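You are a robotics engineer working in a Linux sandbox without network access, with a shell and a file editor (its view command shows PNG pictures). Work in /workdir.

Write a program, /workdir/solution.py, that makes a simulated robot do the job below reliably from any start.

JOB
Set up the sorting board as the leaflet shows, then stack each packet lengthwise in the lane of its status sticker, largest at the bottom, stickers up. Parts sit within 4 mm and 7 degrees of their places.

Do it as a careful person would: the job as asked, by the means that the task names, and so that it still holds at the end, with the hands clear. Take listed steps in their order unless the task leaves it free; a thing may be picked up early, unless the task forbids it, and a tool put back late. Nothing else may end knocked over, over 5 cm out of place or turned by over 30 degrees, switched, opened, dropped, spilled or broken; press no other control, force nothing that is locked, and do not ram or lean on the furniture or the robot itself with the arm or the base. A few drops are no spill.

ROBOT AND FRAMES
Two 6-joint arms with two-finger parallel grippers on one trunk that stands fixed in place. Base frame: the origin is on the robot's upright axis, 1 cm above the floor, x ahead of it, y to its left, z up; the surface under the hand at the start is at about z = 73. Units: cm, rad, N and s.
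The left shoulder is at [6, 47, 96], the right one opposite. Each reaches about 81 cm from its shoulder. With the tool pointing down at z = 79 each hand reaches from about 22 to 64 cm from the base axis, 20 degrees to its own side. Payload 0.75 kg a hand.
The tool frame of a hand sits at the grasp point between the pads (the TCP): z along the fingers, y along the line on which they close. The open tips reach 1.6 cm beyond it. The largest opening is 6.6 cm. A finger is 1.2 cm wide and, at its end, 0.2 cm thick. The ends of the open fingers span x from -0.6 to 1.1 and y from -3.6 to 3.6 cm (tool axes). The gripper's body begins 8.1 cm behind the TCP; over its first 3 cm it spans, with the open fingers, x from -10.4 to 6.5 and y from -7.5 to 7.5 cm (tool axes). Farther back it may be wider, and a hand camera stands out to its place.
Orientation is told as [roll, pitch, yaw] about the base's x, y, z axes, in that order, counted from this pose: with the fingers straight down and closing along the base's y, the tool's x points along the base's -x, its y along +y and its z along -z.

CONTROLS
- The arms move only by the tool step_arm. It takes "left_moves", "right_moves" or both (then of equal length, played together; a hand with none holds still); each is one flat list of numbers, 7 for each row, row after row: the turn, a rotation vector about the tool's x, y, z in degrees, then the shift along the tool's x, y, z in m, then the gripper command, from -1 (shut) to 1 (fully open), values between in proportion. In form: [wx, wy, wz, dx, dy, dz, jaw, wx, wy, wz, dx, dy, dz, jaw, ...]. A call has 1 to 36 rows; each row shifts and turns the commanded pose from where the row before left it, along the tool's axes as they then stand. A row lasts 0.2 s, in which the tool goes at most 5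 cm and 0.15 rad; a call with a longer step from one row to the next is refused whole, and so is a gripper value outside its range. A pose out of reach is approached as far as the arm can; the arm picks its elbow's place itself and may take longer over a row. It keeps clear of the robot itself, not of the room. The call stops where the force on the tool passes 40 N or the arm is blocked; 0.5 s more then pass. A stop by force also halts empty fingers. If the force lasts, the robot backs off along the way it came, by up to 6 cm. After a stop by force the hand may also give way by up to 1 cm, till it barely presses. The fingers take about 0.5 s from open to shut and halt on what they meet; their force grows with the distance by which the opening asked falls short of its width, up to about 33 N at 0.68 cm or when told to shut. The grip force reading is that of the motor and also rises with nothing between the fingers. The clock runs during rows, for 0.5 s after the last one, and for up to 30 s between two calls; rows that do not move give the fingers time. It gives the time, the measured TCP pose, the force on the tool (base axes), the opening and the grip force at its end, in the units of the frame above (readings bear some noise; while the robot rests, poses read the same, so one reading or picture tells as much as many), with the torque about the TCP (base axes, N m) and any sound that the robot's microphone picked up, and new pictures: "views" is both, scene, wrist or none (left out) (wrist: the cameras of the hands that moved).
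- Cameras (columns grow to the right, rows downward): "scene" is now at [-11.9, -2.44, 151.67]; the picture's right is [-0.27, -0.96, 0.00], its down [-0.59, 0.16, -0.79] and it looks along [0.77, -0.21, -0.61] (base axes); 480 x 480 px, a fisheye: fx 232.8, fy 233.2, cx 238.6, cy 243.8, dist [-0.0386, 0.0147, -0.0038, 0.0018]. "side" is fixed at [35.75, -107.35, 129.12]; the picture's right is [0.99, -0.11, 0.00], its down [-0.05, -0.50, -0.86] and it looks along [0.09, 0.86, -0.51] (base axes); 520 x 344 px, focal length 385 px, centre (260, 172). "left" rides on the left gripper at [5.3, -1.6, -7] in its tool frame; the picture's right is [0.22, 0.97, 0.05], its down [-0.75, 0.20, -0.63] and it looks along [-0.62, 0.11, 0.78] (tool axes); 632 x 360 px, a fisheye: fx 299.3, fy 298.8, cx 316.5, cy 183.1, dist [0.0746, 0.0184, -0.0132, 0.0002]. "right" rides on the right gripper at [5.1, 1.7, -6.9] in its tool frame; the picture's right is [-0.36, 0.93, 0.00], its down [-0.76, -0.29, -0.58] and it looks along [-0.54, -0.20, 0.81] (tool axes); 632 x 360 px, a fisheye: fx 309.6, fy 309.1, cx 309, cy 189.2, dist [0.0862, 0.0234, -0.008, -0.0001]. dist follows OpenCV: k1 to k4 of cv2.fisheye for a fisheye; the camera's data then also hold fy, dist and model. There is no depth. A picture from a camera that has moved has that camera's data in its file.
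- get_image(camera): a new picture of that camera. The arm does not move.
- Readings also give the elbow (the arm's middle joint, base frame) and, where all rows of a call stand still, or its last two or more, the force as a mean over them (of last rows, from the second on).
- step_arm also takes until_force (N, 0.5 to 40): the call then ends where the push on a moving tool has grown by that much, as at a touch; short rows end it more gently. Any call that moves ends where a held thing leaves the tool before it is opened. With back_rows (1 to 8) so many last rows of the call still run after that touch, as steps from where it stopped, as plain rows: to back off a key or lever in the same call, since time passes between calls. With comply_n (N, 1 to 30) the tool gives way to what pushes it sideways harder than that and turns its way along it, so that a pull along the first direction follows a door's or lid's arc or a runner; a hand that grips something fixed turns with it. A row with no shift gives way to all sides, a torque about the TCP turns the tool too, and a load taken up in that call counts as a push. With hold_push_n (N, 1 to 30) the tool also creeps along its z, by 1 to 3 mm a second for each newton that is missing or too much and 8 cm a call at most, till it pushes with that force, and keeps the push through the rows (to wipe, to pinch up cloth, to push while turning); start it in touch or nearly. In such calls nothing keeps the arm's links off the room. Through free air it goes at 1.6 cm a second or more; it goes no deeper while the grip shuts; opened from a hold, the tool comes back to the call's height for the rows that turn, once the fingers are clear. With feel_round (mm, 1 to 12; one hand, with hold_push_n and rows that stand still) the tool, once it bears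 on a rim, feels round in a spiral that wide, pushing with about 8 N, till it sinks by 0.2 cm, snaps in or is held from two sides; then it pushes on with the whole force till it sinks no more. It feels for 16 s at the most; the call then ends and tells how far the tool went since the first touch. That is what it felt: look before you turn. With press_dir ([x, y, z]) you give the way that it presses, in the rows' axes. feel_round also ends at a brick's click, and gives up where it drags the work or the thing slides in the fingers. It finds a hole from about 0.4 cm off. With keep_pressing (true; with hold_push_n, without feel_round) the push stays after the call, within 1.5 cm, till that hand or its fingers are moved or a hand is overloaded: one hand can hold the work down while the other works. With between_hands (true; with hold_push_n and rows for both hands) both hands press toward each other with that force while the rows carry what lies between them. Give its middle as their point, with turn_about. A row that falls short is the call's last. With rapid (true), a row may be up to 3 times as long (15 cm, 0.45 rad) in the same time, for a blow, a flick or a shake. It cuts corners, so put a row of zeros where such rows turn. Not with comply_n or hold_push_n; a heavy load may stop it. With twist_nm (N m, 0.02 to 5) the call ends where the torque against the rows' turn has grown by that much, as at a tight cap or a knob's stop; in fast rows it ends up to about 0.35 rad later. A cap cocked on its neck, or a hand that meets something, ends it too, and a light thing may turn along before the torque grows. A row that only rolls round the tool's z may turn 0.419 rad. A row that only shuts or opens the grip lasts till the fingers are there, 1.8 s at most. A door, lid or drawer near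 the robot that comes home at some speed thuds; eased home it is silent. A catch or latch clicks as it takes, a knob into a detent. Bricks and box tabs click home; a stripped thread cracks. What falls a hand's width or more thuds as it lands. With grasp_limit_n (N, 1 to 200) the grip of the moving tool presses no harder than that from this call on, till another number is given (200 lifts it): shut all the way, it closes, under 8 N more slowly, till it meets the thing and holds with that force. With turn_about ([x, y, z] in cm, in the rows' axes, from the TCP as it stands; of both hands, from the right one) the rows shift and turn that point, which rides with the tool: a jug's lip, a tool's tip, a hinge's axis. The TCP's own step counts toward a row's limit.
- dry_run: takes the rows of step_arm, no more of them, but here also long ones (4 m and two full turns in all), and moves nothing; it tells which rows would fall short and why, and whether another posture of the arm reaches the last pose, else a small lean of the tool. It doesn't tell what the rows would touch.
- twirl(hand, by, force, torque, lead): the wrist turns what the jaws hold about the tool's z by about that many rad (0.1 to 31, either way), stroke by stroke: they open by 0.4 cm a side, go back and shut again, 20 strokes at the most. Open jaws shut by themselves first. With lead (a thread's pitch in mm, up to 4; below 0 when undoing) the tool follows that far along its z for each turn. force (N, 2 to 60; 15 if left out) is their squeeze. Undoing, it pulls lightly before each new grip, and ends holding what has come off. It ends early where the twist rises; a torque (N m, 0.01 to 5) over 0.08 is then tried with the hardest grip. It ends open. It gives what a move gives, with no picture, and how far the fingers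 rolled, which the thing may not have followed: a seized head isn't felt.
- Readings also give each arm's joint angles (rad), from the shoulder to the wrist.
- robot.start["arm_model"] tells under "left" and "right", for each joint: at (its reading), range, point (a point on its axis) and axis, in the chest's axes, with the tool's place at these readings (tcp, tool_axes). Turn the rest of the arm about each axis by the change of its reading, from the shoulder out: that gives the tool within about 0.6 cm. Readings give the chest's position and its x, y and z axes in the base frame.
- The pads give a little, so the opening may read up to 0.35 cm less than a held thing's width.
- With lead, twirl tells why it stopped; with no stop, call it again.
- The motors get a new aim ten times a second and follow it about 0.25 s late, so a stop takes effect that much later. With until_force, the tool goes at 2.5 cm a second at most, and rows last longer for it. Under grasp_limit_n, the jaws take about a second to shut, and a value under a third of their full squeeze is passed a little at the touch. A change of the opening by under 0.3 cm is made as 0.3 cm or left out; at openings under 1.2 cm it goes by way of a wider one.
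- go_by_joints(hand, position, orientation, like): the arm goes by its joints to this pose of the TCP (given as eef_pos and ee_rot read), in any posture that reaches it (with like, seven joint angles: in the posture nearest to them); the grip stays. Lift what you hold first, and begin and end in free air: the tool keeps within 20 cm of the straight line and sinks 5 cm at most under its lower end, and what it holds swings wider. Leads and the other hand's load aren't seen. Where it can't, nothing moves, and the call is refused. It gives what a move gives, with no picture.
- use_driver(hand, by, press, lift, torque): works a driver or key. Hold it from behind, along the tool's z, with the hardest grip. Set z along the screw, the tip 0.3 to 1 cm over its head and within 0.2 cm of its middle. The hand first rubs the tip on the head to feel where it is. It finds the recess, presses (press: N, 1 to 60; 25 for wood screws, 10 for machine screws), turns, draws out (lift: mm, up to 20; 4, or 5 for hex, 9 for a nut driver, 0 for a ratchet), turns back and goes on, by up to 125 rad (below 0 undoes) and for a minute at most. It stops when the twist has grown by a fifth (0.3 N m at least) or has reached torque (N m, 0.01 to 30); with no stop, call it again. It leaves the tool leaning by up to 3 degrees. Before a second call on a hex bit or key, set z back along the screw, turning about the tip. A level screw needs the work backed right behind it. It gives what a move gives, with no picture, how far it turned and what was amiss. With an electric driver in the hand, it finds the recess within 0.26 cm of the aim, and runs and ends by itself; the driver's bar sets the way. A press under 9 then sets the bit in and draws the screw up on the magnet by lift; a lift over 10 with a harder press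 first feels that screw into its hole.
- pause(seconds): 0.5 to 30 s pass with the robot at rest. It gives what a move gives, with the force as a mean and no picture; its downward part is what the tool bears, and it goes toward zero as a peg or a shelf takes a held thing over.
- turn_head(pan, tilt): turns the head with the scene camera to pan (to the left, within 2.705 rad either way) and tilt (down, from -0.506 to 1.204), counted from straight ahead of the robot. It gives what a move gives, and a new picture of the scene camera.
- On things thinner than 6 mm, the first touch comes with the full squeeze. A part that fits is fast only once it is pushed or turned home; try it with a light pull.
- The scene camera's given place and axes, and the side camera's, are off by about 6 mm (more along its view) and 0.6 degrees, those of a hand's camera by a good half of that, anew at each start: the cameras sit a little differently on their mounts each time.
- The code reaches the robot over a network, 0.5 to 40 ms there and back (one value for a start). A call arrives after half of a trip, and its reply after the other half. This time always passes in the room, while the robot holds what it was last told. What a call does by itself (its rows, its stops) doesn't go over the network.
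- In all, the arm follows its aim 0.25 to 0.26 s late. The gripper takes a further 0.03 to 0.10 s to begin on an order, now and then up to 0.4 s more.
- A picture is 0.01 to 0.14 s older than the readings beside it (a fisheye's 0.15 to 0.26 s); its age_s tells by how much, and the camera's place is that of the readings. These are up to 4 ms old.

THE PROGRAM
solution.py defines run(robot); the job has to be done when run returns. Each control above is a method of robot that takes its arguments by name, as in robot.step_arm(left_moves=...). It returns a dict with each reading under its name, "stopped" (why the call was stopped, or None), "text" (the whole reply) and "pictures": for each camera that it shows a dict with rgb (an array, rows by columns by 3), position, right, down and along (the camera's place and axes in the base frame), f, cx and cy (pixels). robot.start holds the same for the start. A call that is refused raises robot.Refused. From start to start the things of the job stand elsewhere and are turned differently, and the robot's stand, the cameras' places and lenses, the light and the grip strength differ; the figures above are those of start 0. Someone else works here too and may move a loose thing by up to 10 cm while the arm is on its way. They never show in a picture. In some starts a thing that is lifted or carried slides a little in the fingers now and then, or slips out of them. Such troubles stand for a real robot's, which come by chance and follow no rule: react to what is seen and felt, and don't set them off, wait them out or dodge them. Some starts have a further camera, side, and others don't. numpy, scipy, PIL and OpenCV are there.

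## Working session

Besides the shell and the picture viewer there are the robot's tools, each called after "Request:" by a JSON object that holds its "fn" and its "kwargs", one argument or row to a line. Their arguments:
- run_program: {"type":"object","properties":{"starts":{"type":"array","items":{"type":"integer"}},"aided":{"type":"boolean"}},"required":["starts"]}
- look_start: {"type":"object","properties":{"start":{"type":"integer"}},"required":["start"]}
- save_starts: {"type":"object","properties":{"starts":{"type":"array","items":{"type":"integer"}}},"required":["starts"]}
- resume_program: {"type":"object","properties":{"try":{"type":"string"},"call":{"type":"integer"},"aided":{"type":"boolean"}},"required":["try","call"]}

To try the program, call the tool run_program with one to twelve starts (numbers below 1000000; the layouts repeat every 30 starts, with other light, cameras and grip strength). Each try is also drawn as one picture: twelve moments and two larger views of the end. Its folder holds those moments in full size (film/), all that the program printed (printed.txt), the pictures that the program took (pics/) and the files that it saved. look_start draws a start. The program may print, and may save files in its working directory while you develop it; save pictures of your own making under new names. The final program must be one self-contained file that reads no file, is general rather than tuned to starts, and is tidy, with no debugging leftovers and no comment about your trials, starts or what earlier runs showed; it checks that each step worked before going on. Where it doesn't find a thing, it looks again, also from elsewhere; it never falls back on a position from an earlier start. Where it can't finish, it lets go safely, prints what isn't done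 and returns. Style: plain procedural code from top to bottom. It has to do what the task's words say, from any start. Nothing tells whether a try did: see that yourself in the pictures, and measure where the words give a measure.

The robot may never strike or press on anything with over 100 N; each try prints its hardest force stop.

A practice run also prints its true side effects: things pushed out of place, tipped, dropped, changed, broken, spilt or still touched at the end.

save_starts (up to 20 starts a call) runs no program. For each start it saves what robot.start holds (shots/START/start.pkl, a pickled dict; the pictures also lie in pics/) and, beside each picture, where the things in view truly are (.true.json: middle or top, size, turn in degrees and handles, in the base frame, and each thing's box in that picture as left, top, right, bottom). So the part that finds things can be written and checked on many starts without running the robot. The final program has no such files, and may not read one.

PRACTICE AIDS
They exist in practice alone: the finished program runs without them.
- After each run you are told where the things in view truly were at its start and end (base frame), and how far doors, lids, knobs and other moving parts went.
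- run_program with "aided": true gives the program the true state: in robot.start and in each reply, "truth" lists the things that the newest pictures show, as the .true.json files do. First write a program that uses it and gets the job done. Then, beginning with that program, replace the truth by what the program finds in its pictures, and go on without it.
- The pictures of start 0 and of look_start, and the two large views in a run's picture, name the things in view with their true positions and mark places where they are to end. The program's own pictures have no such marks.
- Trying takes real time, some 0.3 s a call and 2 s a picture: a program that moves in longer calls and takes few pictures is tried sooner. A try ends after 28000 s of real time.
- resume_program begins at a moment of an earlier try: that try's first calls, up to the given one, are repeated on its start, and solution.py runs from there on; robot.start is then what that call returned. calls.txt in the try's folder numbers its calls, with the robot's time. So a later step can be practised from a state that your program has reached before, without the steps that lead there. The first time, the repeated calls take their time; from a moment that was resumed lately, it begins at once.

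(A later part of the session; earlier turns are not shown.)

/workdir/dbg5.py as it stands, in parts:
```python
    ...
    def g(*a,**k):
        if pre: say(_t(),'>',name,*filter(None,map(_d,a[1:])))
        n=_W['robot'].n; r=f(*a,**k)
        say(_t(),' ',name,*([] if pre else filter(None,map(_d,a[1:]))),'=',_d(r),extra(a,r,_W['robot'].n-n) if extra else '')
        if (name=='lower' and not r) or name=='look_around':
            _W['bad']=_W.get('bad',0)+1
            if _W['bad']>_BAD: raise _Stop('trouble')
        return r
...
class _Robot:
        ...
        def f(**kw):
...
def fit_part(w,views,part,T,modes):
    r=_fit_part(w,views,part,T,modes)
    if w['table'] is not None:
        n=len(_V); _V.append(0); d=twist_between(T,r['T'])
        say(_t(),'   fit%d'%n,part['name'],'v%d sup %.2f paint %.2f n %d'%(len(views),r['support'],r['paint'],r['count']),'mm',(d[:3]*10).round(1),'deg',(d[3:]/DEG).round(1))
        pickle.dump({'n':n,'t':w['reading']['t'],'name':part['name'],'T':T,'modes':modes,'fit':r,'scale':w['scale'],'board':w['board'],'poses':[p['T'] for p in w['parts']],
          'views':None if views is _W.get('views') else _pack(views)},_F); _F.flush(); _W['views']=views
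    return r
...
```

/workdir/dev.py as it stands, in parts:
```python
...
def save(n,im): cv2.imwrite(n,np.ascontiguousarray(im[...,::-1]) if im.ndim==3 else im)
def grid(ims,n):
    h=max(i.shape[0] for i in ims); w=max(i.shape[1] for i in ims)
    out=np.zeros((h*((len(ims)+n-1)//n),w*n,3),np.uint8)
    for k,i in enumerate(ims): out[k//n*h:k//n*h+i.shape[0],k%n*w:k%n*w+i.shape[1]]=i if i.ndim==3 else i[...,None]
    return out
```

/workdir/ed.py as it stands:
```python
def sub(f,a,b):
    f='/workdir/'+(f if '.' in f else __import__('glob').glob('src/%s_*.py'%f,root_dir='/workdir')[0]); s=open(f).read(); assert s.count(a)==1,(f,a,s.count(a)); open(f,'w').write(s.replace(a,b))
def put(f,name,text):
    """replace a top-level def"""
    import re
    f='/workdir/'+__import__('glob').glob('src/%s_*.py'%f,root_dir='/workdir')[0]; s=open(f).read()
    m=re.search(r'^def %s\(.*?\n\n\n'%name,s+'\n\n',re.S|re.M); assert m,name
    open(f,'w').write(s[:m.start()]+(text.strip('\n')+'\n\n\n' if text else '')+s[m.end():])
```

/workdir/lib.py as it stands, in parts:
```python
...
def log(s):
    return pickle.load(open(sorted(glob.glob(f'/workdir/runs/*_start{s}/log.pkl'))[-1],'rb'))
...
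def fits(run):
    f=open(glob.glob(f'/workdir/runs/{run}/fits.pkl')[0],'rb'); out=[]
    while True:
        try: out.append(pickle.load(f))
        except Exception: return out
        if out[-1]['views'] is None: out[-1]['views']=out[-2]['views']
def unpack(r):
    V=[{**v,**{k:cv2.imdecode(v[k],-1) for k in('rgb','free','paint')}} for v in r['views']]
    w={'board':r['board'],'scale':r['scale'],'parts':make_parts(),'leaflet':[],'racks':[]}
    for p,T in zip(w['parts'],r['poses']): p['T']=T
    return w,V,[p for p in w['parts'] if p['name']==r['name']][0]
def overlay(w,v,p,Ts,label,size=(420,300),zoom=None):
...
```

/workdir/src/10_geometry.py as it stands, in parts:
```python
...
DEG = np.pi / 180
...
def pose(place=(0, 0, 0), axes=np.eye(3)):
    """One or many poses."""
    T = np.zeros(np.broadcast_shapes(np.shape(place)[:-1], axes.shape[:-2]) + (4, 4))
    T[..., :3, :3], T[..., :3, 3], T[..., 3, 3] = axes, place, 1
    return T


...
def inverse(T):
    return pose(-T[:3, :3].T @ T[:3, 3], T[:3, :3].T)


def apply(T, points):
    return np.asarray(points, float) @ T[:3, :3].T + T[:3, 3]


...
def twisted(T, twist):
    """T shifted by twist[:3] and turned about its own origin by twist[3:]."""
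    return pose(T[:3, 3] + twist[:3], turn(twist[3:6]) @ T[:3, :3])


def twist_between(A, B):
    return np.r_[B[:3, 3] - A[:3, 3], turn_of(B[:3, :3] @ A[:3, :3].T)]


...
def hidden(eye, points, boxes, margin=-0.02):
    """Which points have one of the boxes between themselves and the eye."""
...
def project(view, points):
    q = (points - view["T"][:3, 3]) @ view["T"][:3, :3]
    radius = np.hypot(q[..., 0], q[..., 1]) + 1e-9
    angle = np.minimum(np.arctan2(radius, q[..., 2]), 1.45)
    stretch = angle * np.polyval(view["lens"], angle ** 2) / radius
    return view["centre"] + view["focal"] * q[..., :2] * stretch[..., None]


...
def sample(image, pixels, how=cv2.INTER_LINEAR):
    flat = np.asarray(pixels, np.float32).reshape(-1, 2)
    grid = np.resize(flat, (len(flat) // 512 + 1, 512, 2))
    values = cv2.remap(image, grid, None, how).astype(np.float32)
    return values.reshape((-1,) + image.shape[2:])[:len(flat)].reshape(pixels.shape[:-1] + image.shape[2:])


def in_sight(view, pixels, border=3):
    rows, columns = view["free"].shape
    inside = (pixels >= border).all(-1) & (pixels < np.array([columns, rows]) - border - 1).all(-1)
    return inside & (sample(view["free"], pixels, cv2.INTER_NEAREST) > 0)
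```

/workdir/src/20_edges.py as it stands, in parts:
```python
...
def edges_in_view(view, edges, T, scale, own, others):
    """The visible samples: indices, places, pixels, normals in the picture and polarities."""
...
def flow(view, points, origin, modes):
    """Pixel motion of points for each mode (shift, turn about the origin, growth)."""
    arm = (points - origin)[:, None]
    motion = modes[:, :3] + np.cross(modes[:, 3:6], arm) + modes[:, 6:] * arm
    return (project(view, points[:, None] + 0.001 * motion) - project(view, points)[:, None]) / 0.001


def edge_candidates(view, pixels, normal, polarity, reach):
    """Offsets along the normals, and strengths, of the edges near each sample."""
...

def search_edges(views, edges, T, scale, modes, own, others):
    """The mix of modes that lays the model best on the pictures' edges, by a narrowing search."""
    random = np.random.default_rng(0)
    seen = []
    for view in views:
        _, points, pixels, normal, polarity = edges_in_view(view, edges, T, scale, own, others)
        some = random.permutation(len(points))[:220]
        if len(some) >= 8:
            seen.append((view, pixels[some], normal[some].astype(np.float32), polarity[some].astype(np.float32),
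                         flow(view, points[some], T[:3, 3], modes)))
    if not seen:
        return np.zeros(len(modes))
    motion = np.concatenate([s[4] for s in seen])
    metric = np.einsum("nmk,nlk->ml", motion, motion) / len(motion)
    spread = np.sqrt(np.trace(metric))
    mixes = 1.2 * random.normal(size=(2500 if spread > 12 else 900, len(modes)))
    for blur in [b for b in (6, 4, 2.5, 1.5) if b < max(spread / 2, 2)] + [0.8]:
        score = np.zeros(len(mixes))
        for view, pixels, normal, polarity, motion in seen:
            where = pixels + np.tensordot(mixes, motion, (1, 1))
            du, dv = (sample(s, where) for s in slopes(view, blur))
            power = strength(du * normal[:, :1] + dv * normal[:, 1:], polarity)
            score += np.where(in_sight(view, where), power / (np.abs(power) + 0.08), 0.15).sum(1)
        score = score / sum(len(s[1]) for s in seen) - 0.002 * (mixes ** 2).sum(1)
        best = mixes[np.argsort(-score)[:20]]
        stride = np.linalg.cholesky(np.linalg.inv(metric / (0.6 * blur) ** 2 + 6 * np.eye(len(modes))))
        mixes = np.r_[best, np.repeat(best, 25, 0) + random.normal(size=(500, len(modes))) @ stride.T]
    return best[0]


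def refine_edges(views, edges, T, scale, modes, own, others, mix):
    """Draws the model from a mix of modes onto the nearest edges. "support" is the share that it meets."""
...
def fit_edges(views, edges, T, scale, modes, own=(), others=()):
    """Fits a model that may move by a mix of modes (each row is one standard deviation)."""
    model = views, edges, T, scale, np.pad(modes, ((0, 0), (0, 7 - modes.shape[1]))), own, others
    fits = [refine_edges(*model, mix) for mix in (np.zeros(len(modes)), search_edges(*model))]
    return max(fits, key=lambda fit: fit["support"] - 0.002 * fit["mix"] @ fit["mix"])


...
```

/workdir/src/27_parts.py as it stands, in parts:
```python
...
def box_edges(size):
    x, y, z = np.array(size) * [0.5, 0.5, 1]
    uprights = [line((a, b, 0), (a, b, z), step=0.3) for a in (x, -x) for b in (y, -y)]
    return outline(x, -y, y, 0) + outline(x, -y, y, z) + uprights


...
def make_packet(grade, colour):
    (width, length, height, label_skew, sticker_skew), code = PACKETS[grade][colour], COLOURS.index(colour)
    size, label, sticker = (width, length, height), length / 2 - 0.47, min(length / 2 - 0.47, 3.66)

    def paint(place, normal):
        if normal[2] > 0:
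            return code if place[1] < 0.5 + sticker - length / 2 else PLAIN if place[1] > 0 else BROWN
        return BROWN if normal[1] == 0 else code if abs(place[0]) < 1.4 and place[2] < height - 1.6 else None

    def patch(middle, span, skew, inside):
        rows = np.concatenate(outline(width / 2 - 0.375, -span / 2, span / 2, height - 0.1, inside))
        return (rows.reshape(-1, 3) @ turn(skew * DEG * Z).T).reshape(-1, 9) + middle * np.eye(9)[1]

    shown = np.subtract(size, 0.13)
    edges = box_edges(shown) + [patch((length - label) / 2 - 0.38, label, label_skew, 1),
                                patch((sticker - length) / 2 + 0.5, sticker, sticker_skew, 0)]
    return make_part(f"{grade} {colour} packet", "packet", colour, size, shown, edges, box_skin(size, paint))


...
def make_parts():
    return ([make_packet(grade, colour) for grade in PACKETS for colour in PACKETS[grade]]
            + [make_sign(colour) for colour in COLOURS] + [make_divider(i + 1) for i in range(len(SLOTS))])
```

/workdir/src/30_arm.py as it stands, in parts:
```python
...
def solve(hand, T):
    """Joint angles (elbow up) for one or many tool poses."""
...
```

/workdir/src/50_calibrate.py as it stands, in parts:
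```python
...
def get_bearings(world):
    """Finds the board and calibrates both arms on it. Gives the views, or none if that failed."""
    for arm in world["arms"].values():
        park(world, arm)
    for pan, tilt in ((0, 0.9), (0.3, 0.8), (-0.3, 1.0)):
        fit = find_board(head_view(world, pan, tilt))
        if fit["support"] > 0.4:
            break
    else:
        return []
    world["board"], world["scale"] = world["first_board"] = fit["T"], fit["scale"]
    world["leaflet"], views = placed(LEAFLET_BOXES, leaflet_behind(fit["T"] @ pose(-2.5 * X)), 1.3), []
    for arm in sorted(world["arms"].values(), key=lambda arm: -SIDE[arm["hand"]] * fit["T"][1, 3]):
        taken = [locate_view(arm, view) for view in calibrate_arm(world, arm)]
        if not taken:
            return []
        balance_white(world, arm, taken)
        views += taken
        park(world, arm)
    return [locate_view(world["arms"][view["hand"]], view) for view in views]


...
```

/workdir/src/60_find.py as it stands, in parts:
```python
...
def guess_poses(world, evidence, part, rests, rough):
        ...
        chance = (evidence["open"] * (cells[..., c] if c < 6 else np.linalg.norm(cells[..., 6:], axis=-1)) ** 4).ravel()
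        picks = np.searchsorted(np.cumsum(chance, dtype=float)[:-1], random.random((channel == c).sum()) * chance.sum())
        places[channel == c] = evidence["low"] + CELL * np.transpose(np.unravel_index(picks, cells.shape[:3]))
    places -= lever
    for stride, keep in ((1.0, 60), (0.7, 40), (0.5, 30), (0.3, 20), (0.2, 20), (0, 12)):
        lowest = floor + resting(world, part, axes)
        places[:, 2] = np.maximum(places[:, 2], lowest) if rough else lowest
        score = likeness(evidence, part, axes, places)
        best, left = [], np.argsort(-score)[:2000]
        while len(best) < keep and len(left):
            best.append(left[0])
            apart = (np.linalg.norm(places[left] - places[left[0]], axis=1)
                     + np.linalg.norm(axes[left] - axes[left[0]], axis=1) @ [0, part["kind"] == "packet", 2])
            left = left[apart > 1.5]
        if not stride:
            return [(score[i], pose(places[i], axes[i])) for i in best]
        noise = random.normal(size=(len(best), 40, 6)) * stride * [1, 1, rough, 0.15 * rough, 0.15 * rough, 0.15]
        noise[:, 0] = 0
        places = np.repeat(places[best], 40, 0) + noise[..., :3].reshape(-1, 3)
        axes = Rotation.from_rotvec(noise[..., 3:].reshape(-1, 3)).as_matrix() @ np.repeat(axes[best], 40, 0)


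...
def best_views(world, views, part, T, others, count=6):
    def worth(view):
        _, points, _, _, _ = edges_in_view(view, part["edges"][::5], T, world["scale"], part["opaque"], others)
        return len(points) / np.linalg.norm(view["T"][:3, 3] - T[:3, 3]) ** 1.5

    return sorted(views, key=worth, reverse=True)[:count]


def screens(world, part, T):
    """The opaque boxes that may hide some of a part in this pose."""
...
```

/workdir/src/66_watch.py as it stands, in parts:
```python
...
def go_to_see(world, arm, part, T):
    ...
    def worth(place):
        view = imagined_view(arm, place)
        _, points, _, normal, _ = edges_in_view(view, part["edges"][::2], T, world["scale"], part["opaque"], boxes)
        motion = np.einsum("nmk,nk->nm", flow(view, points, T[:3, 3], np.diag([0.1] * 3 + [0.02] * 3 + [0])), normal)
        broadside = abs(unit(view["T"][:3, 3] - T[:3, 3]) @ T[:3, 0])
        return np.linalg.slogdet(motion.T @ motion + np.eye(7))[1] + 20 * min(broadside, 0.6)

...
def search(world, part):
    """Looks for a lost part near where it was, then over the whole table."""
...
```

View /workdir/v/a.png

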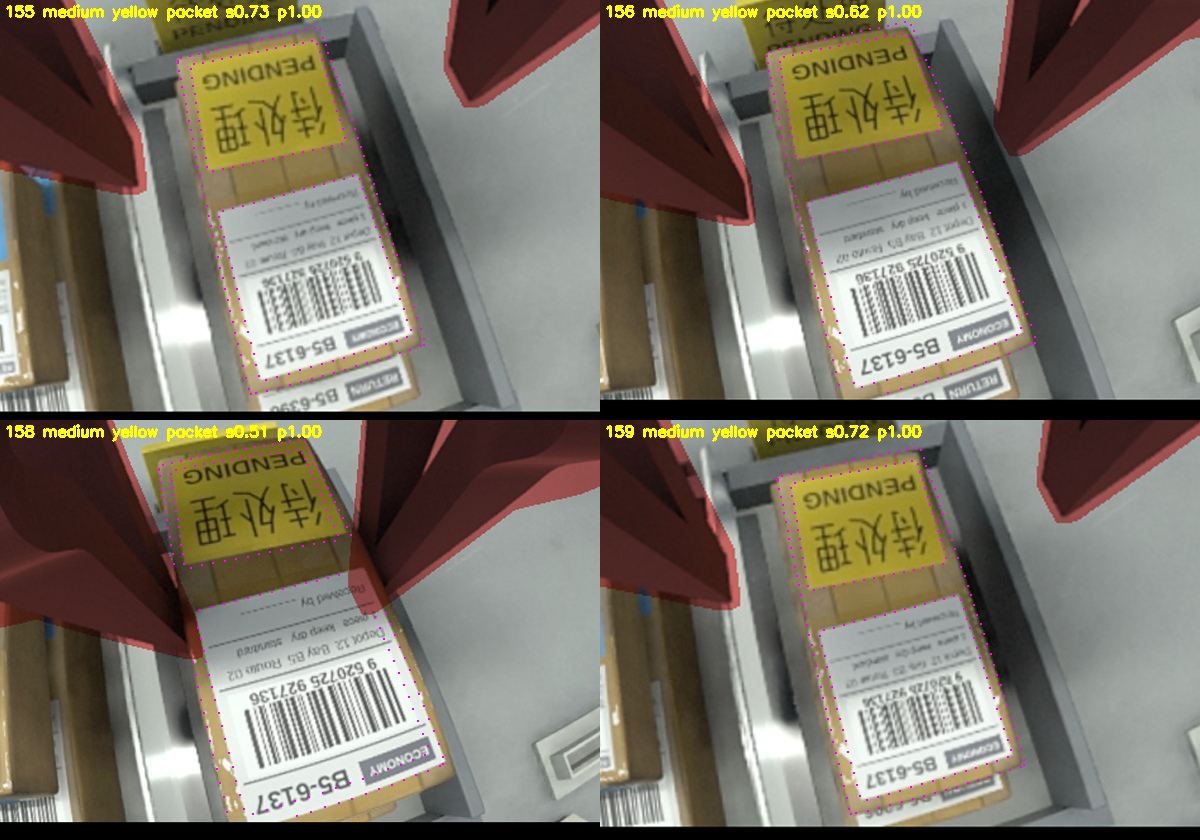

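```bash
cd /workdir && cat > m44.py <<'E'
from lib import *
import re,sys
rows=[]
for run in ('016_start30','016_start31','016_start32'):
    F=fits(run); L=open(f'runs/{run}/o.txt').read().split('\n')
    for i,l in enumerate(L):
        if 'let_go' not in l: continue
        a=[int(re.search(r'fit(\d+)',x)[1]) for x in L[:i] if re.search(r'fit\d',x)]; n=a[-1]
        if 'packet' not in F[n]['name']: continue
        err=[x for x in L[:i-3] if 'settle' in x][-1]; err=np.array(re.search(r'mm \[(.*?)\]',err)[1].split(),float)
        rows.append((run,F[n],F[n+1],err))
pickle.dump(rows,open('inhand.pkl','wb'))
E
python3 m44.py; cat > m45.py <<'E'
from lib import *
rows=pickle.load(open('inhand.pkl','rb')); O=[]
for run,r,post,err in rows:
    w,V,p=unpack(r); A=post['T'][:3,:3]; m=pose(p['size'][2]/2*Z); e=((post['fit']['T']@m-post['T']@m)[:3,3]*10-err)@A
    o=[r['fit']]+[fit_part(w,V,p,r['fit']['T'],r['modes']*np.array(s)[:,None]) for s in ([2.5,1,2.5,1,2,1],[5,1,5,1,5,1])]
    b=max(o,key=lambda f:f['support']); d=(b['T']@m-r['fit']['T']@m)[:3,3]*10@A; O.append(np.r_[e,e-d])
    print(run[-2:],r['n'],'%-14s'%p['name'][:-7],np.round([f['support'] for f in o],2),'%.2f'%post['fit']['support'],e.round(1),d.round(1))
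print(np.mean(O,0),np.std(O,0))
E
python3 m45.py
```

```text
30 63 large red      [0.56 0.57 0.57] 0.69 [0.1 2.  1.9] [-0. -0.  0.]
30 70 large red      [0.6  0.61 0.61] 0.72 [ 0.7  0.2 -2.9] [ 0.1  0.  -0. ]
30 75 large green    [0.63 0.63 0.63] 0.73 [-0.1  1.4  0.7] [0. 0. 0.]
30 80 large green    [0.63 0.64 0.63] 0.72 [-0.4  0.7  0. ] [0. 0. 0.]
30 85 large blue     [0.69 0.7  0.7 ] 0.76 [0.5 1.5 1.8] [0. 0. 0.]
30 90 large blue     [0.55 0.55 0.55] 0.74 [ 0.5 -0.5  0.2] [-0. -0.  0.]
30 95 large yellow   [0.66 0.67 0.67] 0.79 [ 1.  -0.1  0.7] [ 0. -0. -0.]
30 100 large yellow   [0.59 0.59 0.59] 0.69 [-0.4 -0.8 -1.2] [0. 0. 0.]
30 105 medium red     [0.57 0.57 0.57] 0.65 [-0.5 -0.4 -0. ] [ 0.  0. -0.]
30 110 medium green   [0.58 0.58 0.58] 0.73 [-0.9 -0.1 -0.5] [0. 0. 0.]
30 115 medium yellow  [0.56 0.57 0.58] 0.69 [-1.   0.1  0.8] [-0.1  0.   0.1]
30 120 small red      [0.5  0.49 0.49] 0.58 [ 0.3 -0.3  0.8] [0. 0. 0.]
30 125 small red      [0.48 0.49 0.49] 0.55 [-0.2 -0.6 -0.2] [ 0. -0.  0.]
30 130 small green    [0.58 0.58 0.58] 0.64 [-0.2 -0.4  0.7] [0. 0. 0.]
30 135 small blue     [0.57 0.57 0.57] 0.72 [-0.4 -1.   0.2] [0. 0. 0.]
30 140 small yellow   [0.53 0.53 0.54] 0.69 [-0.1  0.9  0.3] [-0. -0. -0.]
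30 164 small blue     [0.6 0.6 0.6] 0.69 [ 0.  -0.  -0.8] [ 0.1 -0.  -0. ]
31 51 large red      [0.67 0.67 0.67] 0.75 [-0.1  1.1  1.1] [ 0. -0. -0.]
31 56 large red      [0.68 0.68 0.68] 0.74 [-0.3 -2.   0.8] [ 0.  0. -0.]
31 61 large red      [0.66 0.67 0.66] 0.63 [-0.1  0.5  0.2] [-0. -0. -0.]
31 66 large yellow   [0.75 0.75 0.75] 0.79 [ 0.  -1.3  0.4] [ 0.  0. -0.]
31 78 large yellow   [0.56 0.69 0.56] 0.83 [-0.9  4.2  1.7] [-0.2  5.2  0.3]
31 83 large yellow   [0.68 0.68 0.68] 0.80 [-0.5 -0.7 -0.5] [0. 0. 0.]
31 88 large green    [0.63 0.64 0.64] 0.66 [-0.5  0.1  3.1] [0. 0. 0.]
31 93 large blue     [0.68 0.67 0.67] 0.85 [ 0.2 -1.5 -1. ] [0. 0. 0.]
31 98 large blue     [0.55 0.63 0.63] 0.83 [ 0.2  1.3 -0.3] [-0.2  2.3 -0.5]
31 103 medium red     [0.6 0.6 0.6] 0.77 [-0.2 -1.   1.2] [ 0. -0. -0.]
31 108 medium red     [0.53 0.53 0.53] 0.64 [ 0.2 -0.3 -1.1] [0. 0. 0.]
31 113 medium yellow  [0.43 0.63 0.63] 0.72 [-0.6 -1.6 -3. ] [-0.6 -2.2 -7.4]
31 118 medium green   [0.65 0.66 0.66] 0.79 [-0.4 -0.3  0.3] [ 0. -0.  0.]
31 123 medium green   [0.67 0.65 0.65] 0.69 [-0.4 -0.8 -2.6] [0. 0. 0.]
31 128 small red      [0.57 0.58 0.58] 0.66 [-0.4  0.5  1.6] [0.2 0.1 0.2]
31 133 small yellow   [0.59 0.6  0.6 ] 0.70 [ 0.   0.3 -1.2] [ 0. -0. -0.]
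31 138 small green    [0.55 0.54 0.54] 0.57 [ 0.2 -0.5 -0.4] [0. 0. 0.]
31 145 small blue     [0.53 0.54 0.53] 0.78 [-1.2 -0.8  0.1] [-0.  0.  0.]
31 175 small blue     [0.66 0.66 0.66] 0.71 [-0.3  0.2 -0.3] [-0. -0.  0.]
31 199 small green    [0.6 0.6 0.6] 0.59 [-0.1 -0.5  0.3] [-0.  0.  0.]
31 204 medium green   [0.71 0.71 0.71] 0.74 [-0.2  0.3 -0.5] [0. 0. 0.]
31 209 small green    [0.55 0.55 0.55] 0.58 [ 0.6 -0.5  0.6] [0. 0. 0.]
32 57 large red      [0.64 0.64 0.64] 0.73 [-0.2 -1.   0.7] [0. 0. 0.]
32 68 large green    [0.57 0.58 0.57] 0.63 [-0.1 -0.3 -0.2] [-0.1  0.1 -0.2]
32 73 large green    [0.65 0.65 0.65] 0.76 [-0.8  0.9 -1.4] [0. 0. 0.]
32 78 large blue     [0.67 0.67 0.67] 0.79 [ 0.  -0.1  0.5] [-0. -0. -0.]
32 83 large yellow   [0.67 0.66 0.66] 0.73 [-0.1  0.3  0.1] [0. 0. 0.]
32 88 medium red     [0.7 0.7 0.7] 0.61 [-0.2  1.3 -1.6] [-0.1 -0.   0.1]
32 93 medium green   [0.57 0.57 0.57] 0.73 [-0.6  0.2 -0.5] [-0. -0.  0.]
32 99 medium yellow  [0.49 0.49 0.49] 0.80 [-0.3 -1.7 -2.2] [0. 0. 0.]
32 104 small red      [0.53 0.53 0.51] 0.56 [-0.8 -0.4 -0.2] [0. 0. 0.]
32 109 small green    [0.52 0.49 0.49] 0.64 [-0.3  0.   0.5] [0. 0. 0.]
32 114 small blue     [0.61 0.6  0.6 ] 0.70 [-0.2  0.5 -1.8] [0. 0. 0.]
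32 119 small blue     [0.52 0.53 0.53] 0.70 [ 0.2 -0.2 -1.1] [-0.  0. -0.]
32 124 small yellow   [0.63 0.63 0.63] 0.64 [0.4 1.4 0.3] [0. 0. 0.]
32 129 small yellow   [0.57 0.57 0.57] 0.68 [-0.1  0.9 -1.7] [0.1 0.  0. ]
32 153 small yellow   [0.6  0.59 0.59] 0.70 [-0.8  0.1  0. ] [0. 0. 0.]
32 158 medium yellow  [0.51 0.54 0.54] 0.72 [-0.4  2.5 -1.3] [-0.2  2.5  5.1]
32 163 medium yellow  [0.61 0.62 0.62] 0.73 [-0.1  0.1 -1.7] [-0.1 -0.  -0.1]
32 168 small yellow   [0.64 0.65 0.65] 0.65 [-0.6  0.4  0.5] [0.1 0.  0.1]
[-0.193  0.068 -0.142 -0.174 -0.071 -0.101] [0.436 1.058 1.195 0.431 0.817 1.506]
```

```bash
cd /workdir && python3 - <<'E'
exec(open('lib.py').read())
F=fits('016_start32'); ims=[]
for n in (158,163,99,100):
    r=F[n]; w,V,p=unpack(r); f=fit_part(w,V,p,r['fit']['T'],np.diag([.3,.3,.3,.05,.05,.03])); T=f['T']; k=w['scale']; H=p['size'][2]; v=V[0]
    a,b=np.meshgrid(np.arange(-3,3,.02),np.arange(-6,6,.02),indexing='ij'); P=apply(T,np.stack([a,b,a*0+H-.1],-1)*k)
    im=sample(v['rgb'],project(v,P),cv2.INTER_CUBIC).clip(0,255).astype(np.uint8)
    E=p['edges']; E=E[(E[:,2]>p['size'][2]-.2)&(E[:,5]==0)]
    for x,y,_ in E[:,:3]: i,j=int(round((x+3)/.02)),int(round((y+6)/.02)); im[i-1:i+1,j-1:j+1]=(255,0,255)
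    ims.append(im); print(n,r['fit']['support'],f['support'],twist_between(r['fit']['T'],T))
save('v/a.png',grid(ims,2))
E
```

```text
158 0.5103910127574511 0.5983190404207565 [ 0.097  0.099  0.569  0.017  0.057 -0.007]
163 0.6140450753237197 0.6170363014688103 [-0.006  0.034 -0.009  0.012  0.001 -0.001]
99 0.48753718768340665 0.48799434338346487 [ 0.003 -0.003 -0.    -0.001 -0.     0.   ]
100 0.8034602532669459 0.8067715430513501 [ 0.017 -0.004 -0.017 -0.    -0.002  0.001]
```

View /workdir/v/a.png

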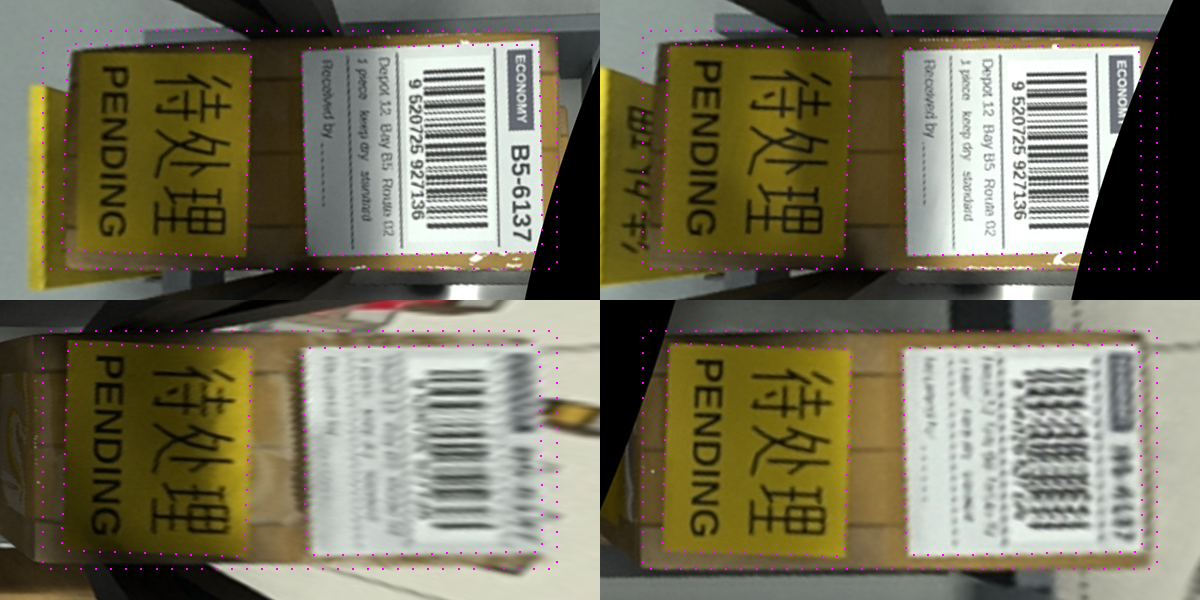

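```bash
cd /workdir && cat > m46.py <<'E'
from lib import *
import sys
R=[r for run in ('016_start30','016_start31','016_start32') for r in fits(run) if 'packet' in r['name'] and r['fit']['score']>0.3]
def basis(p):
    E=p['edges']; W,L,H=p['size']; nb=len(np.concatenate(box_edges(p['size']-.13))); i=np.arange(len(E)); lab=(i>=nb)&(np.linalg.norm(E[:,6:],axis=1)>.5); st=(i>=nb)&~lab; bx=i<nb
    B=[]; y=E[:,1]
    for m in (st,lab):
        s=((y-y[m].min())/np.ptp(y[m]))
        B+=[np.outer(m*(1-s),Z),np.outer(m*s,Z)]
    h=E[:,2]/(H-.13); s=y/L+.5
    B+=[np.outer(bx*h*(2*s-1)**2*(s<.5),Z),np.outer(bx*h*(2*s-1)**2*(s>.5),Z),np.outer(bx*h*(1-(2*s-1)**2),Z)]
    for m in (st,lab):
        s=((y-y[m].min())/np.ptp(y[m]))
        B+=[np.outer(m*(1-s),Y),np.outer(m*s,Y)]
    for m in (st,lab): B+=[np.outer(m,X),np.outer(m*E[:,0]/(W/2-.375),X)]
    return np.array(B)
out={}
for p0 in make_parts()[int(sys.argv[1]):11:2]:
    B=basis(p0); c=np.zeros(len(B)); D=[]
    for r in R:
        if r['name']==p0['name']:
            w,V,p=unpack(r); ot=screens(w,p,r['T']); D.append([r,w,best_views(w,V,p,r['T'],ot,4),ot])
    for it in range(5):
        E=p0['edges'].copy(); E[:,:3]+=np.tensordot(c,B,1); A=np.eye(len(B))/.2**2; b=-c/.2**2; sup=[]
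        own=[(pose((p0['size'][2]-.7)/2*Z),p0['size']-[.13,.13,.7])]
        for r,w,V,ot in D:
            k=w['scale']; M=np.pad(r['modes'],((0,0),(0,1)))*(2.5 if r['modes'][4,3:].max()>.01 or r['modes'][4,3:].min()<-.01 else 1)
            f=fit_edges(V,E,r['T'],k,M,own,ot) if it%2==0 else refine_edges(V,E,r['T'],k,M,own,ot,r['mix']); r['mix']=f['mix']; T=f['T']; sup.append(f['support']); J=[];mi=[];wt=[]
            for v in V:
                idx,pts,px,nr,pol=edges_in_view(v,E,T,k,own,ot)
                if len(idx)<5: continue
                off,pw=edge_candidates(v,px,nr,pol,5); wgt=pw**2/(pw**2+.04**2)*np.exp(-.5*(off/(2.2,1.8,1.5,1.2,1.2)[it])**2); pk=(wgt*(pw+.05)**.5).argmax(1); rows=np.arange(len(pk))
                Jp=np.einsum('nmk,nk->nm',flow(v,pts,T[:3,3],M),nr); Js=np.einsum('mnk,nk->nm',(project(v,pts+.001*k*B[:,idx]@T[:3,:3].T)-px)/.001,nr)
                J.append(np.c_[Jp,Js]); mi.append(off[rows,pk]); wt.append(wgt[rows,pk])
            J,mi,wt=map(np.concatenate,(J,mi,wt)); Hh=(J.T*wt)@J/4; g=(J.T*wt)@mi/4; Hh[:6,:6]+=np.eye(6); g[:6]-=f['mix']; K=Hh[6:,:6]@np.linalg.inv(Hh[:6,:6])
            A+=Hh[6:,6:]-K@Hh[:6,6:]; b+=g[6:]-K@g[:6]
        if it==0: s0=np.mean(sup)
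        c=c+1.4*np.linalg.solve(A,b)
    m=(c*10).round(1); print('%-14s'%p0['name'][:-7],len(D),'%.2f>%.2f'%(s0,np.mean(sup)),'z',m[:4],'box',m[4:7],'y',m[7:11],'x',m[11:],flush=True)
E
(OMP_NUM_THREADS=1 python3 m46.py 0 > a.txt &  OMP_NUM_THREADS=1 python3 m46.py 1 > b.txt; wait); sort a.txt b.txt
```

```text
large blue     32 0.69>0.75 z [ 0.2  0.2  0.1 -0. ] box [-0.8 -2.1 -0.5] y [0.4 0.2 0.4 0.4] x [-0.1 -0.1  0.  -0.1]
large green    33 0.65>0.71 z [ 1.4  0.3  0.1 -0.3] box [-0.3 -2.2 -0.1] y [ 1.1 -0.3  0.1  0.3] x [-0.2 -0.3  0.  -0. ]
large red      39 0.66>0.74 z [0.8 0.8 0.9 1. ] box [-0.7 -0.7  0.2] y [ 0.2  0.1  0.2 -0.6] x [ 0.1 -0.2  0.2 -0.3]
large yellow   38 0.71>0.75 z [0.  0.1 0.1 0. ] box [-1.1 -1.6 -0.4] y [0.2 0.1 0.3 0.1] x [-0.1 -0.1 -0.  -0.1]
medium green   32 0.66>0.71 z [0.2 0.5 0.5 0.6] box [-1.3 -0.8 -0.6] y [ 0.3 -0.1  0.1 -0.3] x [-0.1 -0.2 -0.  -0.1]
medium red     28 0.60>0.65 z [-0.2 -0.2 -0.2 -0.2] box [-1.8 -2.  -1.6] y [-0.  -0.3 -0.  -0.2] x [-0.1 -0.1  0.1 -0. ]
medium yellow  33 0.62>0.69 z [-0.3 -0.5 -0.5 -0.5] box [-1.7 -2.2 -1.6] y [-0.1 -0.2  0.1 -0.1] x [-0.3 -0.  -0.2  0. ]
small blue     39 0.62>0.68 z [0.1 0.2 0.2 0.3] box [-1.  -1.2 -1.2] y [ 0.1  0.6 -0.  -0.3] x [-0.1 -0.  -0.1 -0. ]
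small green    31 0.57>0.64 z [0.3 0.  0.  0.2] box [-2.1 -1.5 -1.9] y [-0.4  0.3 -0.3  0. ] x [-0.1  0.2  0.1  0. ]
small red      27 0.54>0.63 z [0.2 0.1 0.1 0.2] box [-2.  -2.5 -2.2] y [-0.4  0.5 -0.1  0.1] x [-0.3  0.  -0.3 -0.1]
small yellow   37 0.62>0.70 z [0.4 0.4 0.4 0.2] box [-0.7 -2.  -1.3] y [ 0.   0.6  0.  -0.1] x [ 0.  -0.2  0.1 -0.1]
```

```bash
cd /workdir && cat > e1.py <<'E'
from ed import *
sub('27',"shown = np.subtract(size, 0.13)","shown = np.subtract(size, (0.13, 0.15, 0.26))")
E
python3 e1.py; cat > m45.py <<'E'
from lib import *
rows=pickle.load(open('inhand.pkl','rb')); O=[]; rg=np.random.default_rng(0); bad=np.zeros(4); t0=time.time()
for run,r,post,err in rows:
    w,V,p=unpack(r); A=post['T'][:3,:3]; m=pose(p['size'][2]/2*Z)
    M=r['modes']*(.12/np.linalg.norm(r['modes'][0,:3])); W=[M*np.array(s)[:,None] for s in ([1,1,1,1.5,1,1],[2.5,1,2.5,1.5,2,1],[5,1,5,1.5,5,1])]
    b=max([fit_part(w,V,p,r['fit']['T'],x) for x in W],key=lambda f:f['support'])
    w2,V2,p2=unpack(post); pf=fit_part(w2,V2,p2,post['T'],post['modes']); e=((pf['T']@m-post['T']@m)[:3,3]*10-err)@A
    d=(b['T']@m-r['fit']['T']@m)[:3,3]*10@A; O.append(np.r_[e-d,b['support'],pf['support']])
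    for i in range(3):
        G=twisted(b['T'],rg.uniform(-1,1,6)*[6,0,6,.5,3,0]@M); o=[fit_part(w,V,p,G,x) for x in W]; o.append(max(o,key=lambda f:f['support']))
        bad+=[np.linalg.norm((f['T']@m-b['T']@m)[:3,3])>.15 for f in o]
print(np.mean(O,0),np.std(O,0),np.abs(O).max(0),bad/3/len(rows),time.time()-t0)
E
python3 m45.py
```

```text
[-0.153 -0.095 -0.171  0.657  0.711] [0.441 0.759 1.543 0.064 0.056] [1.262 1.914 6.23  0.785 0.837] [0.573 0.094 0.105 0.076] 72.71473813056946
```

```bash
cd /workdir && cat > e1.py <<'E'
from ed import *
sub('20','''def search_edges(views, edges, T, scale, modes, own, others):
    """The mix of modes that lays the model best on the pictures' edges, by a narrowing search."""''','''def distinct_best(score, places, apart, count):
    """Indices of the best places that lie that far apart."""
    best, left = [], np.argsort(-score)[:2000]
    while len(best) < count and len(left):
        best.append(left[0])
        left = left[np.linalg.norm(places[left] - places[left[0]], axis=1) > apart]
    return best


def search_edges(views, edges, T, scale, modes, own, others):
    """The mixes of modes that lay the model best on the pictures' edges, by a narrowing search."""''')
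sub('20',"        return np.zeros(len(modes))\n","        return []\n")
sub('20',"best = mixes[np.argsort(-score)[:20]]","best = mixes[distinct_best(score, mixes @ np.linalg.cholesky(metric), max(0.8 * blur, 2), 20)]")
sub('20',"motion, motion) / len(motion)","motion, motion) / len(motion) + 1e-6 * np.eye(len(modes))")
sub('20',"""        mixes = np.r_[best, np.repeat(best, 25, 0) + random.normal(size=(500, len(modes))) @ stride.T]
    return best[0]""","""        parents = (len(best) * random.random(600) ** 2).astype(int)
        mixes = np.r_[best, best[parents] + random.normal(size=(len(parents), len(modes))) @ stride.T]
    return best[:3]""")
sub('20',"(np.zeros(len(modes)), search_edges(*model))","(np.zeros(len(modes)), *search_edges(*model))")
sub('60',"""        best, left = [], np.argsort(-score)[:2000]
        while len(best) < keep and len(left):
            best.append(left[0])
            apart = (np.linalg.norm(places[left] - places[left[0]], axis=1)
                     + np.linalg.norm(axes[left] - axes[left[0]], axis=1) @ [0, part["kind"] == "packet", 2])
            left = left[apart > 1.5]
""","""        best = distinct_best(score, np.c_[places, axes[..., 1] * (part["kind"] == "packet"), 2 * axes[..., 2]], 1.3, keep)
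""")
E
python3 e1.py; python3 m45.py
```

```text
[-0.162 -0.129 -0.102  0.66   0.712] [0.424 0.792 1.493 0.061 0.056] [1.27  2.291 6.239 0.785 0.837] [0.485 0.029 0.023 0.006] 87.80429577827454
```

```bash
cd /workdir && cat > m47.py <<'E'
from lib import *
n=0
for run in ('016_start30','016_start31','016_start32','016_start33'):
  for r in fits(run):
    if 'packet' in r['name'] or abs(np.linalg.norm(r['modes'][0,:3])-.12)>1e-3: continue
    w,V,p=unpack(r); M=r['modes']; n+=1; m=pose(p['size'][2]/2*Z); A=r['T'][:3,:3]
    o=[fit_part(w,V,p,r['T'],M*np.array(s)[:,None]) for s in ([1.7,1,1.7,1,1.7,1],[5,1,5,1,5,1])]
    d=[twist_between(r['fit']['T']@m,f['T']@m) for f in o]
    if max(np.linalg.norm(x[:3]) for x in d)>.15: print(run[-2:],r['n'],r['name'],np.round([r['fit']['support']]+[f['support'] for f in o],2),*[np.r_[x[:3]@A*10,x[3:]@A/DEG].round(1) for x in d])
print(n)
E
python3 m47.py
```

```text
30 3 divider 2 [0.45 0.46 0.45] [-0.9 -2.6  0.5  0.4  3.6 -0.2] [ 0.   0.3  0.   0.   0.  -0.1]
30 15 divider 1 [0.54 0.6  0.54] [-0.3  1.1  2.   0.3 -0.  -0. ] [-0.   0.1  0.  -0.  -0.  -0. ]
31 20 divider 2 [0.61 0.61 0.58] [-0.   0.1 -0.  -0.   0.  -0. ] [-0.3  0.4 -2.4  0.5  0.  -0. ]
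31 170 divider 4 [0.67 0.67 0.68] [-0. -0.  0. -0. -0.  0.] [ 1.3 -0.7 -2.3  1.2 -4.1 -0.2]
32 9 divider 3 [0.43 0.45 0.45] [-0.4 -0.3 -4.   4.2 -1.3 -0. ] [-0.4 -0.3 -4.1  4.3 -1.3 -0.1]
32 16 divider 1 [0.48 0.53 0.53] [-0.2 -0.3  2.2 -0.4 -0.3 -0.5] [-0.2 -0.3  2.2 -0.4 -0.3 -0.5]
32 28 red sign [0.48 0.45 0.45] [ 0.1  0.  -0.2  0.  -0.7 -0.3] [ 0.1  0.2 -2.8  0.3 -1.7 -0.2]
33 2 divider 2 [0.56 0.56 0.51] [ 0.   0.2 -0.1 -0.  -0.  -0. ] [-0.2  0.3 -2.7  0.1 -0.1 -0. ]
33 8 divider 4 [0.44 0.49 0.39] [ 0.2  0.9 -1.4  1.4 -0.2  0.6] [-0.8  0.3  0.4  0.3 -1.5 -0.3]
33 9 divider 4 [0.55 0.71 0.71] [ 0.8  0.1 -1.7  1.7  0.6  0.6] [ 0.9  0.1 -1.9  1.7  0.6  0.6]
33 11 divider 4 [0.28 0.44 0.39] [-0.8 -1.3  6.3  3.4 -3.9  1.2] [ 0.9  0.2 -7.1  5.4 -1.9  1.9]
33 16 divider 4 [0.41 0.5  0.4 ] [-1.2  0.7 -1.4  1.1  3.  -0.3] [-0.3  1.4  1.1  1.6 -0.6 -0.3]
33 22 divider 3 [0.43 0.46 0.45] [-0.3 -0.2 -0.7  0.6 -0.8 -0.2] [-0.3 -2.8 -0.8  0.6 -0.7  0.2]
33 23 divider 3 [0.51 0.51 0.43] [ 0.3 -0.3  0.   0.2  0.7  0.5] [ 0.5  0.4  1.6 -0.9  0.5  0.6]
33 24 divider 3 [0.48 0.5  0.5 ] [-3.3  0.4  1.3 -0.9  7.9 -2.2] [-3.3  0.3  1.3 -0.9  7.9 -2.1]
109
```

```bash
cd /workdir && python3 - <<'E'
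exec(open('lib.py').read())
ims=[]
for s,n in ((33,24),(30,3),(32,9)):
    r=fits('016_start%d'%s)[n]; w,V,p=unpack(r)
    for v in V: ims.append(overlay(w,v,p,[r['fit']['T']],'%d %s s%.2f'%(n,p['name'],r['fit']['support']),size=(640,400)))
save('v/a.png',grid(ims,2))
E
```

```text
(no output)
```

View /workdir/v/a.png

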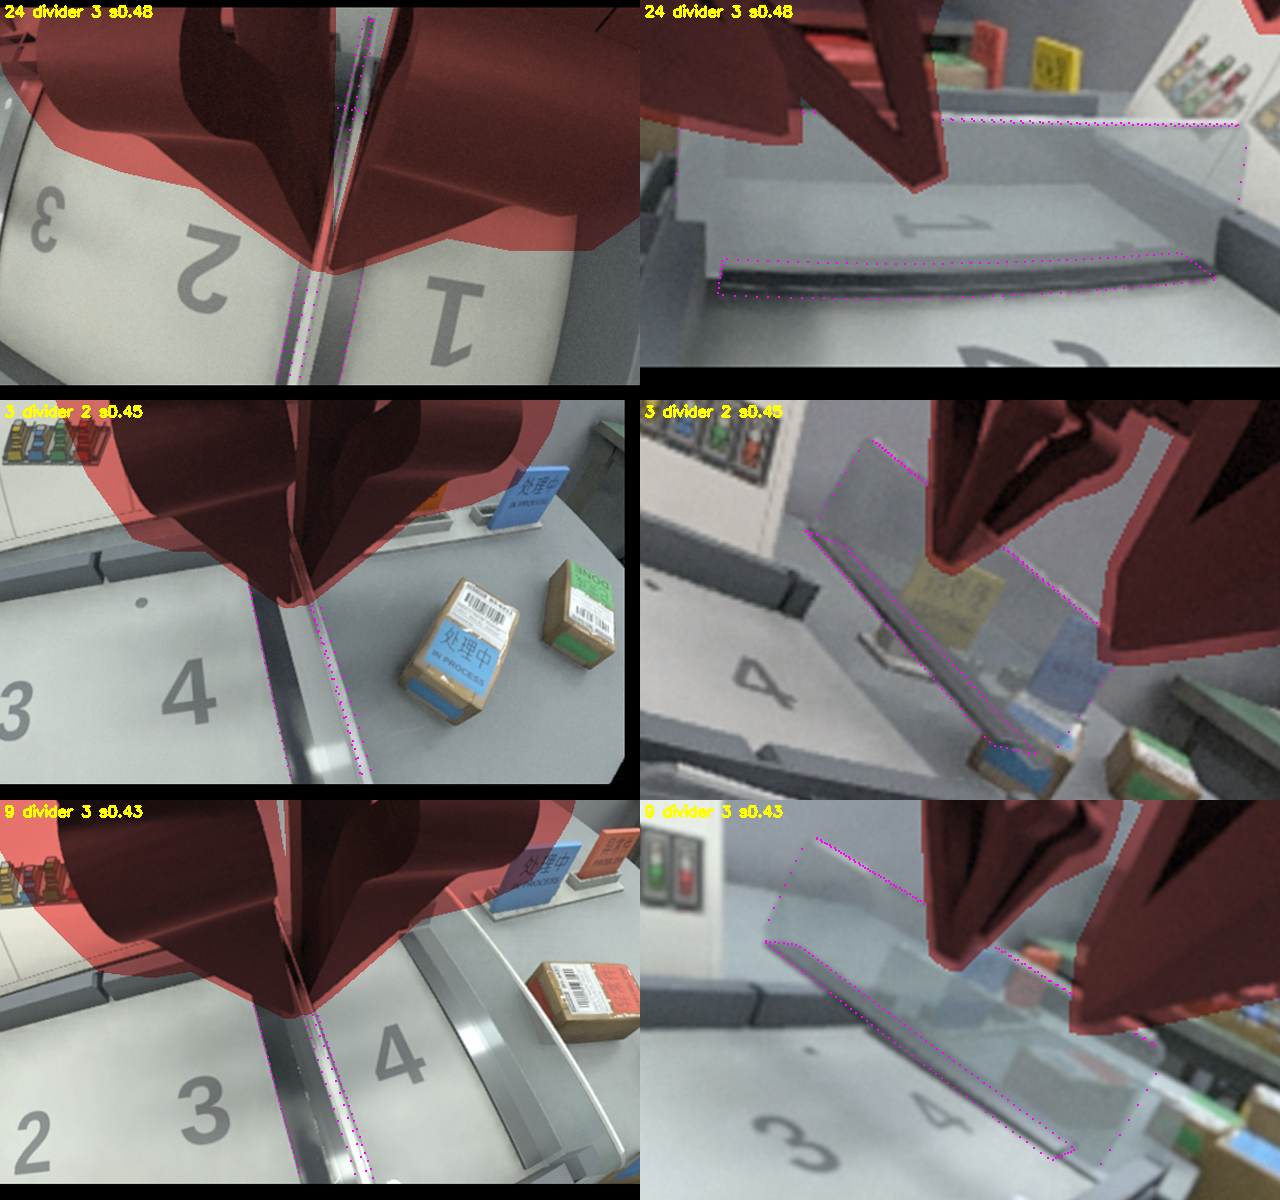

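```bash
cd /workdir && cat > m48.py <<'E'
from lib import *
S=np.zeros((2,18,160)); G=np.zeros((2,18,160)); N=np.zeros((2,18))+1e-9; s=np.arange(-1.6,1.6,.02)
for run in ('016_start30','016_start31','016_start32','016_start33'):
  for r in fits(run):
    if 'divider' not in r['name'] or r['fit']['support']<.55: continue
    w,V,p=unpack(r); T=r['fit']['T']; k=w['scale']; ot=screens(w,p,T)
    for v in V:
      e=apply(inverse(T),v['T'][:3,3])/k; sg=np.sign(e[0])
      if np.linalg.norm(e)>28: continue
      for j,z in enumerate((0.15,5)):
        th=np.arctan2(abs(e[0]),e[2]-z); b=int(th/DEG/5); u=np.array([sg*np.cos(th),0,-np.sin(th)])
        if b>17: continue
        P=apply(T,k*(np.array([(0,y,z) for y in np.arange(-6.5,6.6,.5)])[:,None]+s[:,None]*u)); px=project(v,P); m=in_sight(v,px).all(1)&~hidden(v['T'][:3,3],P[:,80],ot)
        g=np.log(sample(v['rgb'],px)[m].mean(2)+15); S[j,b]+=(g-g.mean(1,keepdims=True)).sum(0); G[j,b]+=np.tanh(np.abs(np.gradient(g,axis=1))/.03).sum(0); N[j,b]+=m.sum()
ims=[]
for A in (128+150*S/N[...,None],255*G/N[...,None]):
  for j in (0,1):
    im=cv2.resize(A[j].clip(0,255).astype(np.uint8),None,fx=3,fy=16,interpolation=0)[...,None].repeat(3,2)
    for b in range(18):
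        th=(b+.5)*5*DEG
        for x,z in ([(1.2,-.075),(-1.2,-.075),(.15,0)] if j==0 else [(.12,0),(-.12,0)]): c=int((x*np.cos(th)-z*np.sin(th)+1.6)/.02*3+1); im[b*16+7:b*16+10,c-1:c+1]=(255,0,255)
    ims.append(im)
save('v/a.png',grid(ims,2)); print(N.round())
E
python3 m48.py
```

```text
[[607. 555.   0.   0.   0.   0.   0.   0.   0.   0.  27. 157.  97. 101. 104.  24.   0.  23.]
 [181. 757. 106.   0.  22.   0.   0.   0.   0.   0.   0.   0.  17.  56. 105.  89.  48.  43.]]
```

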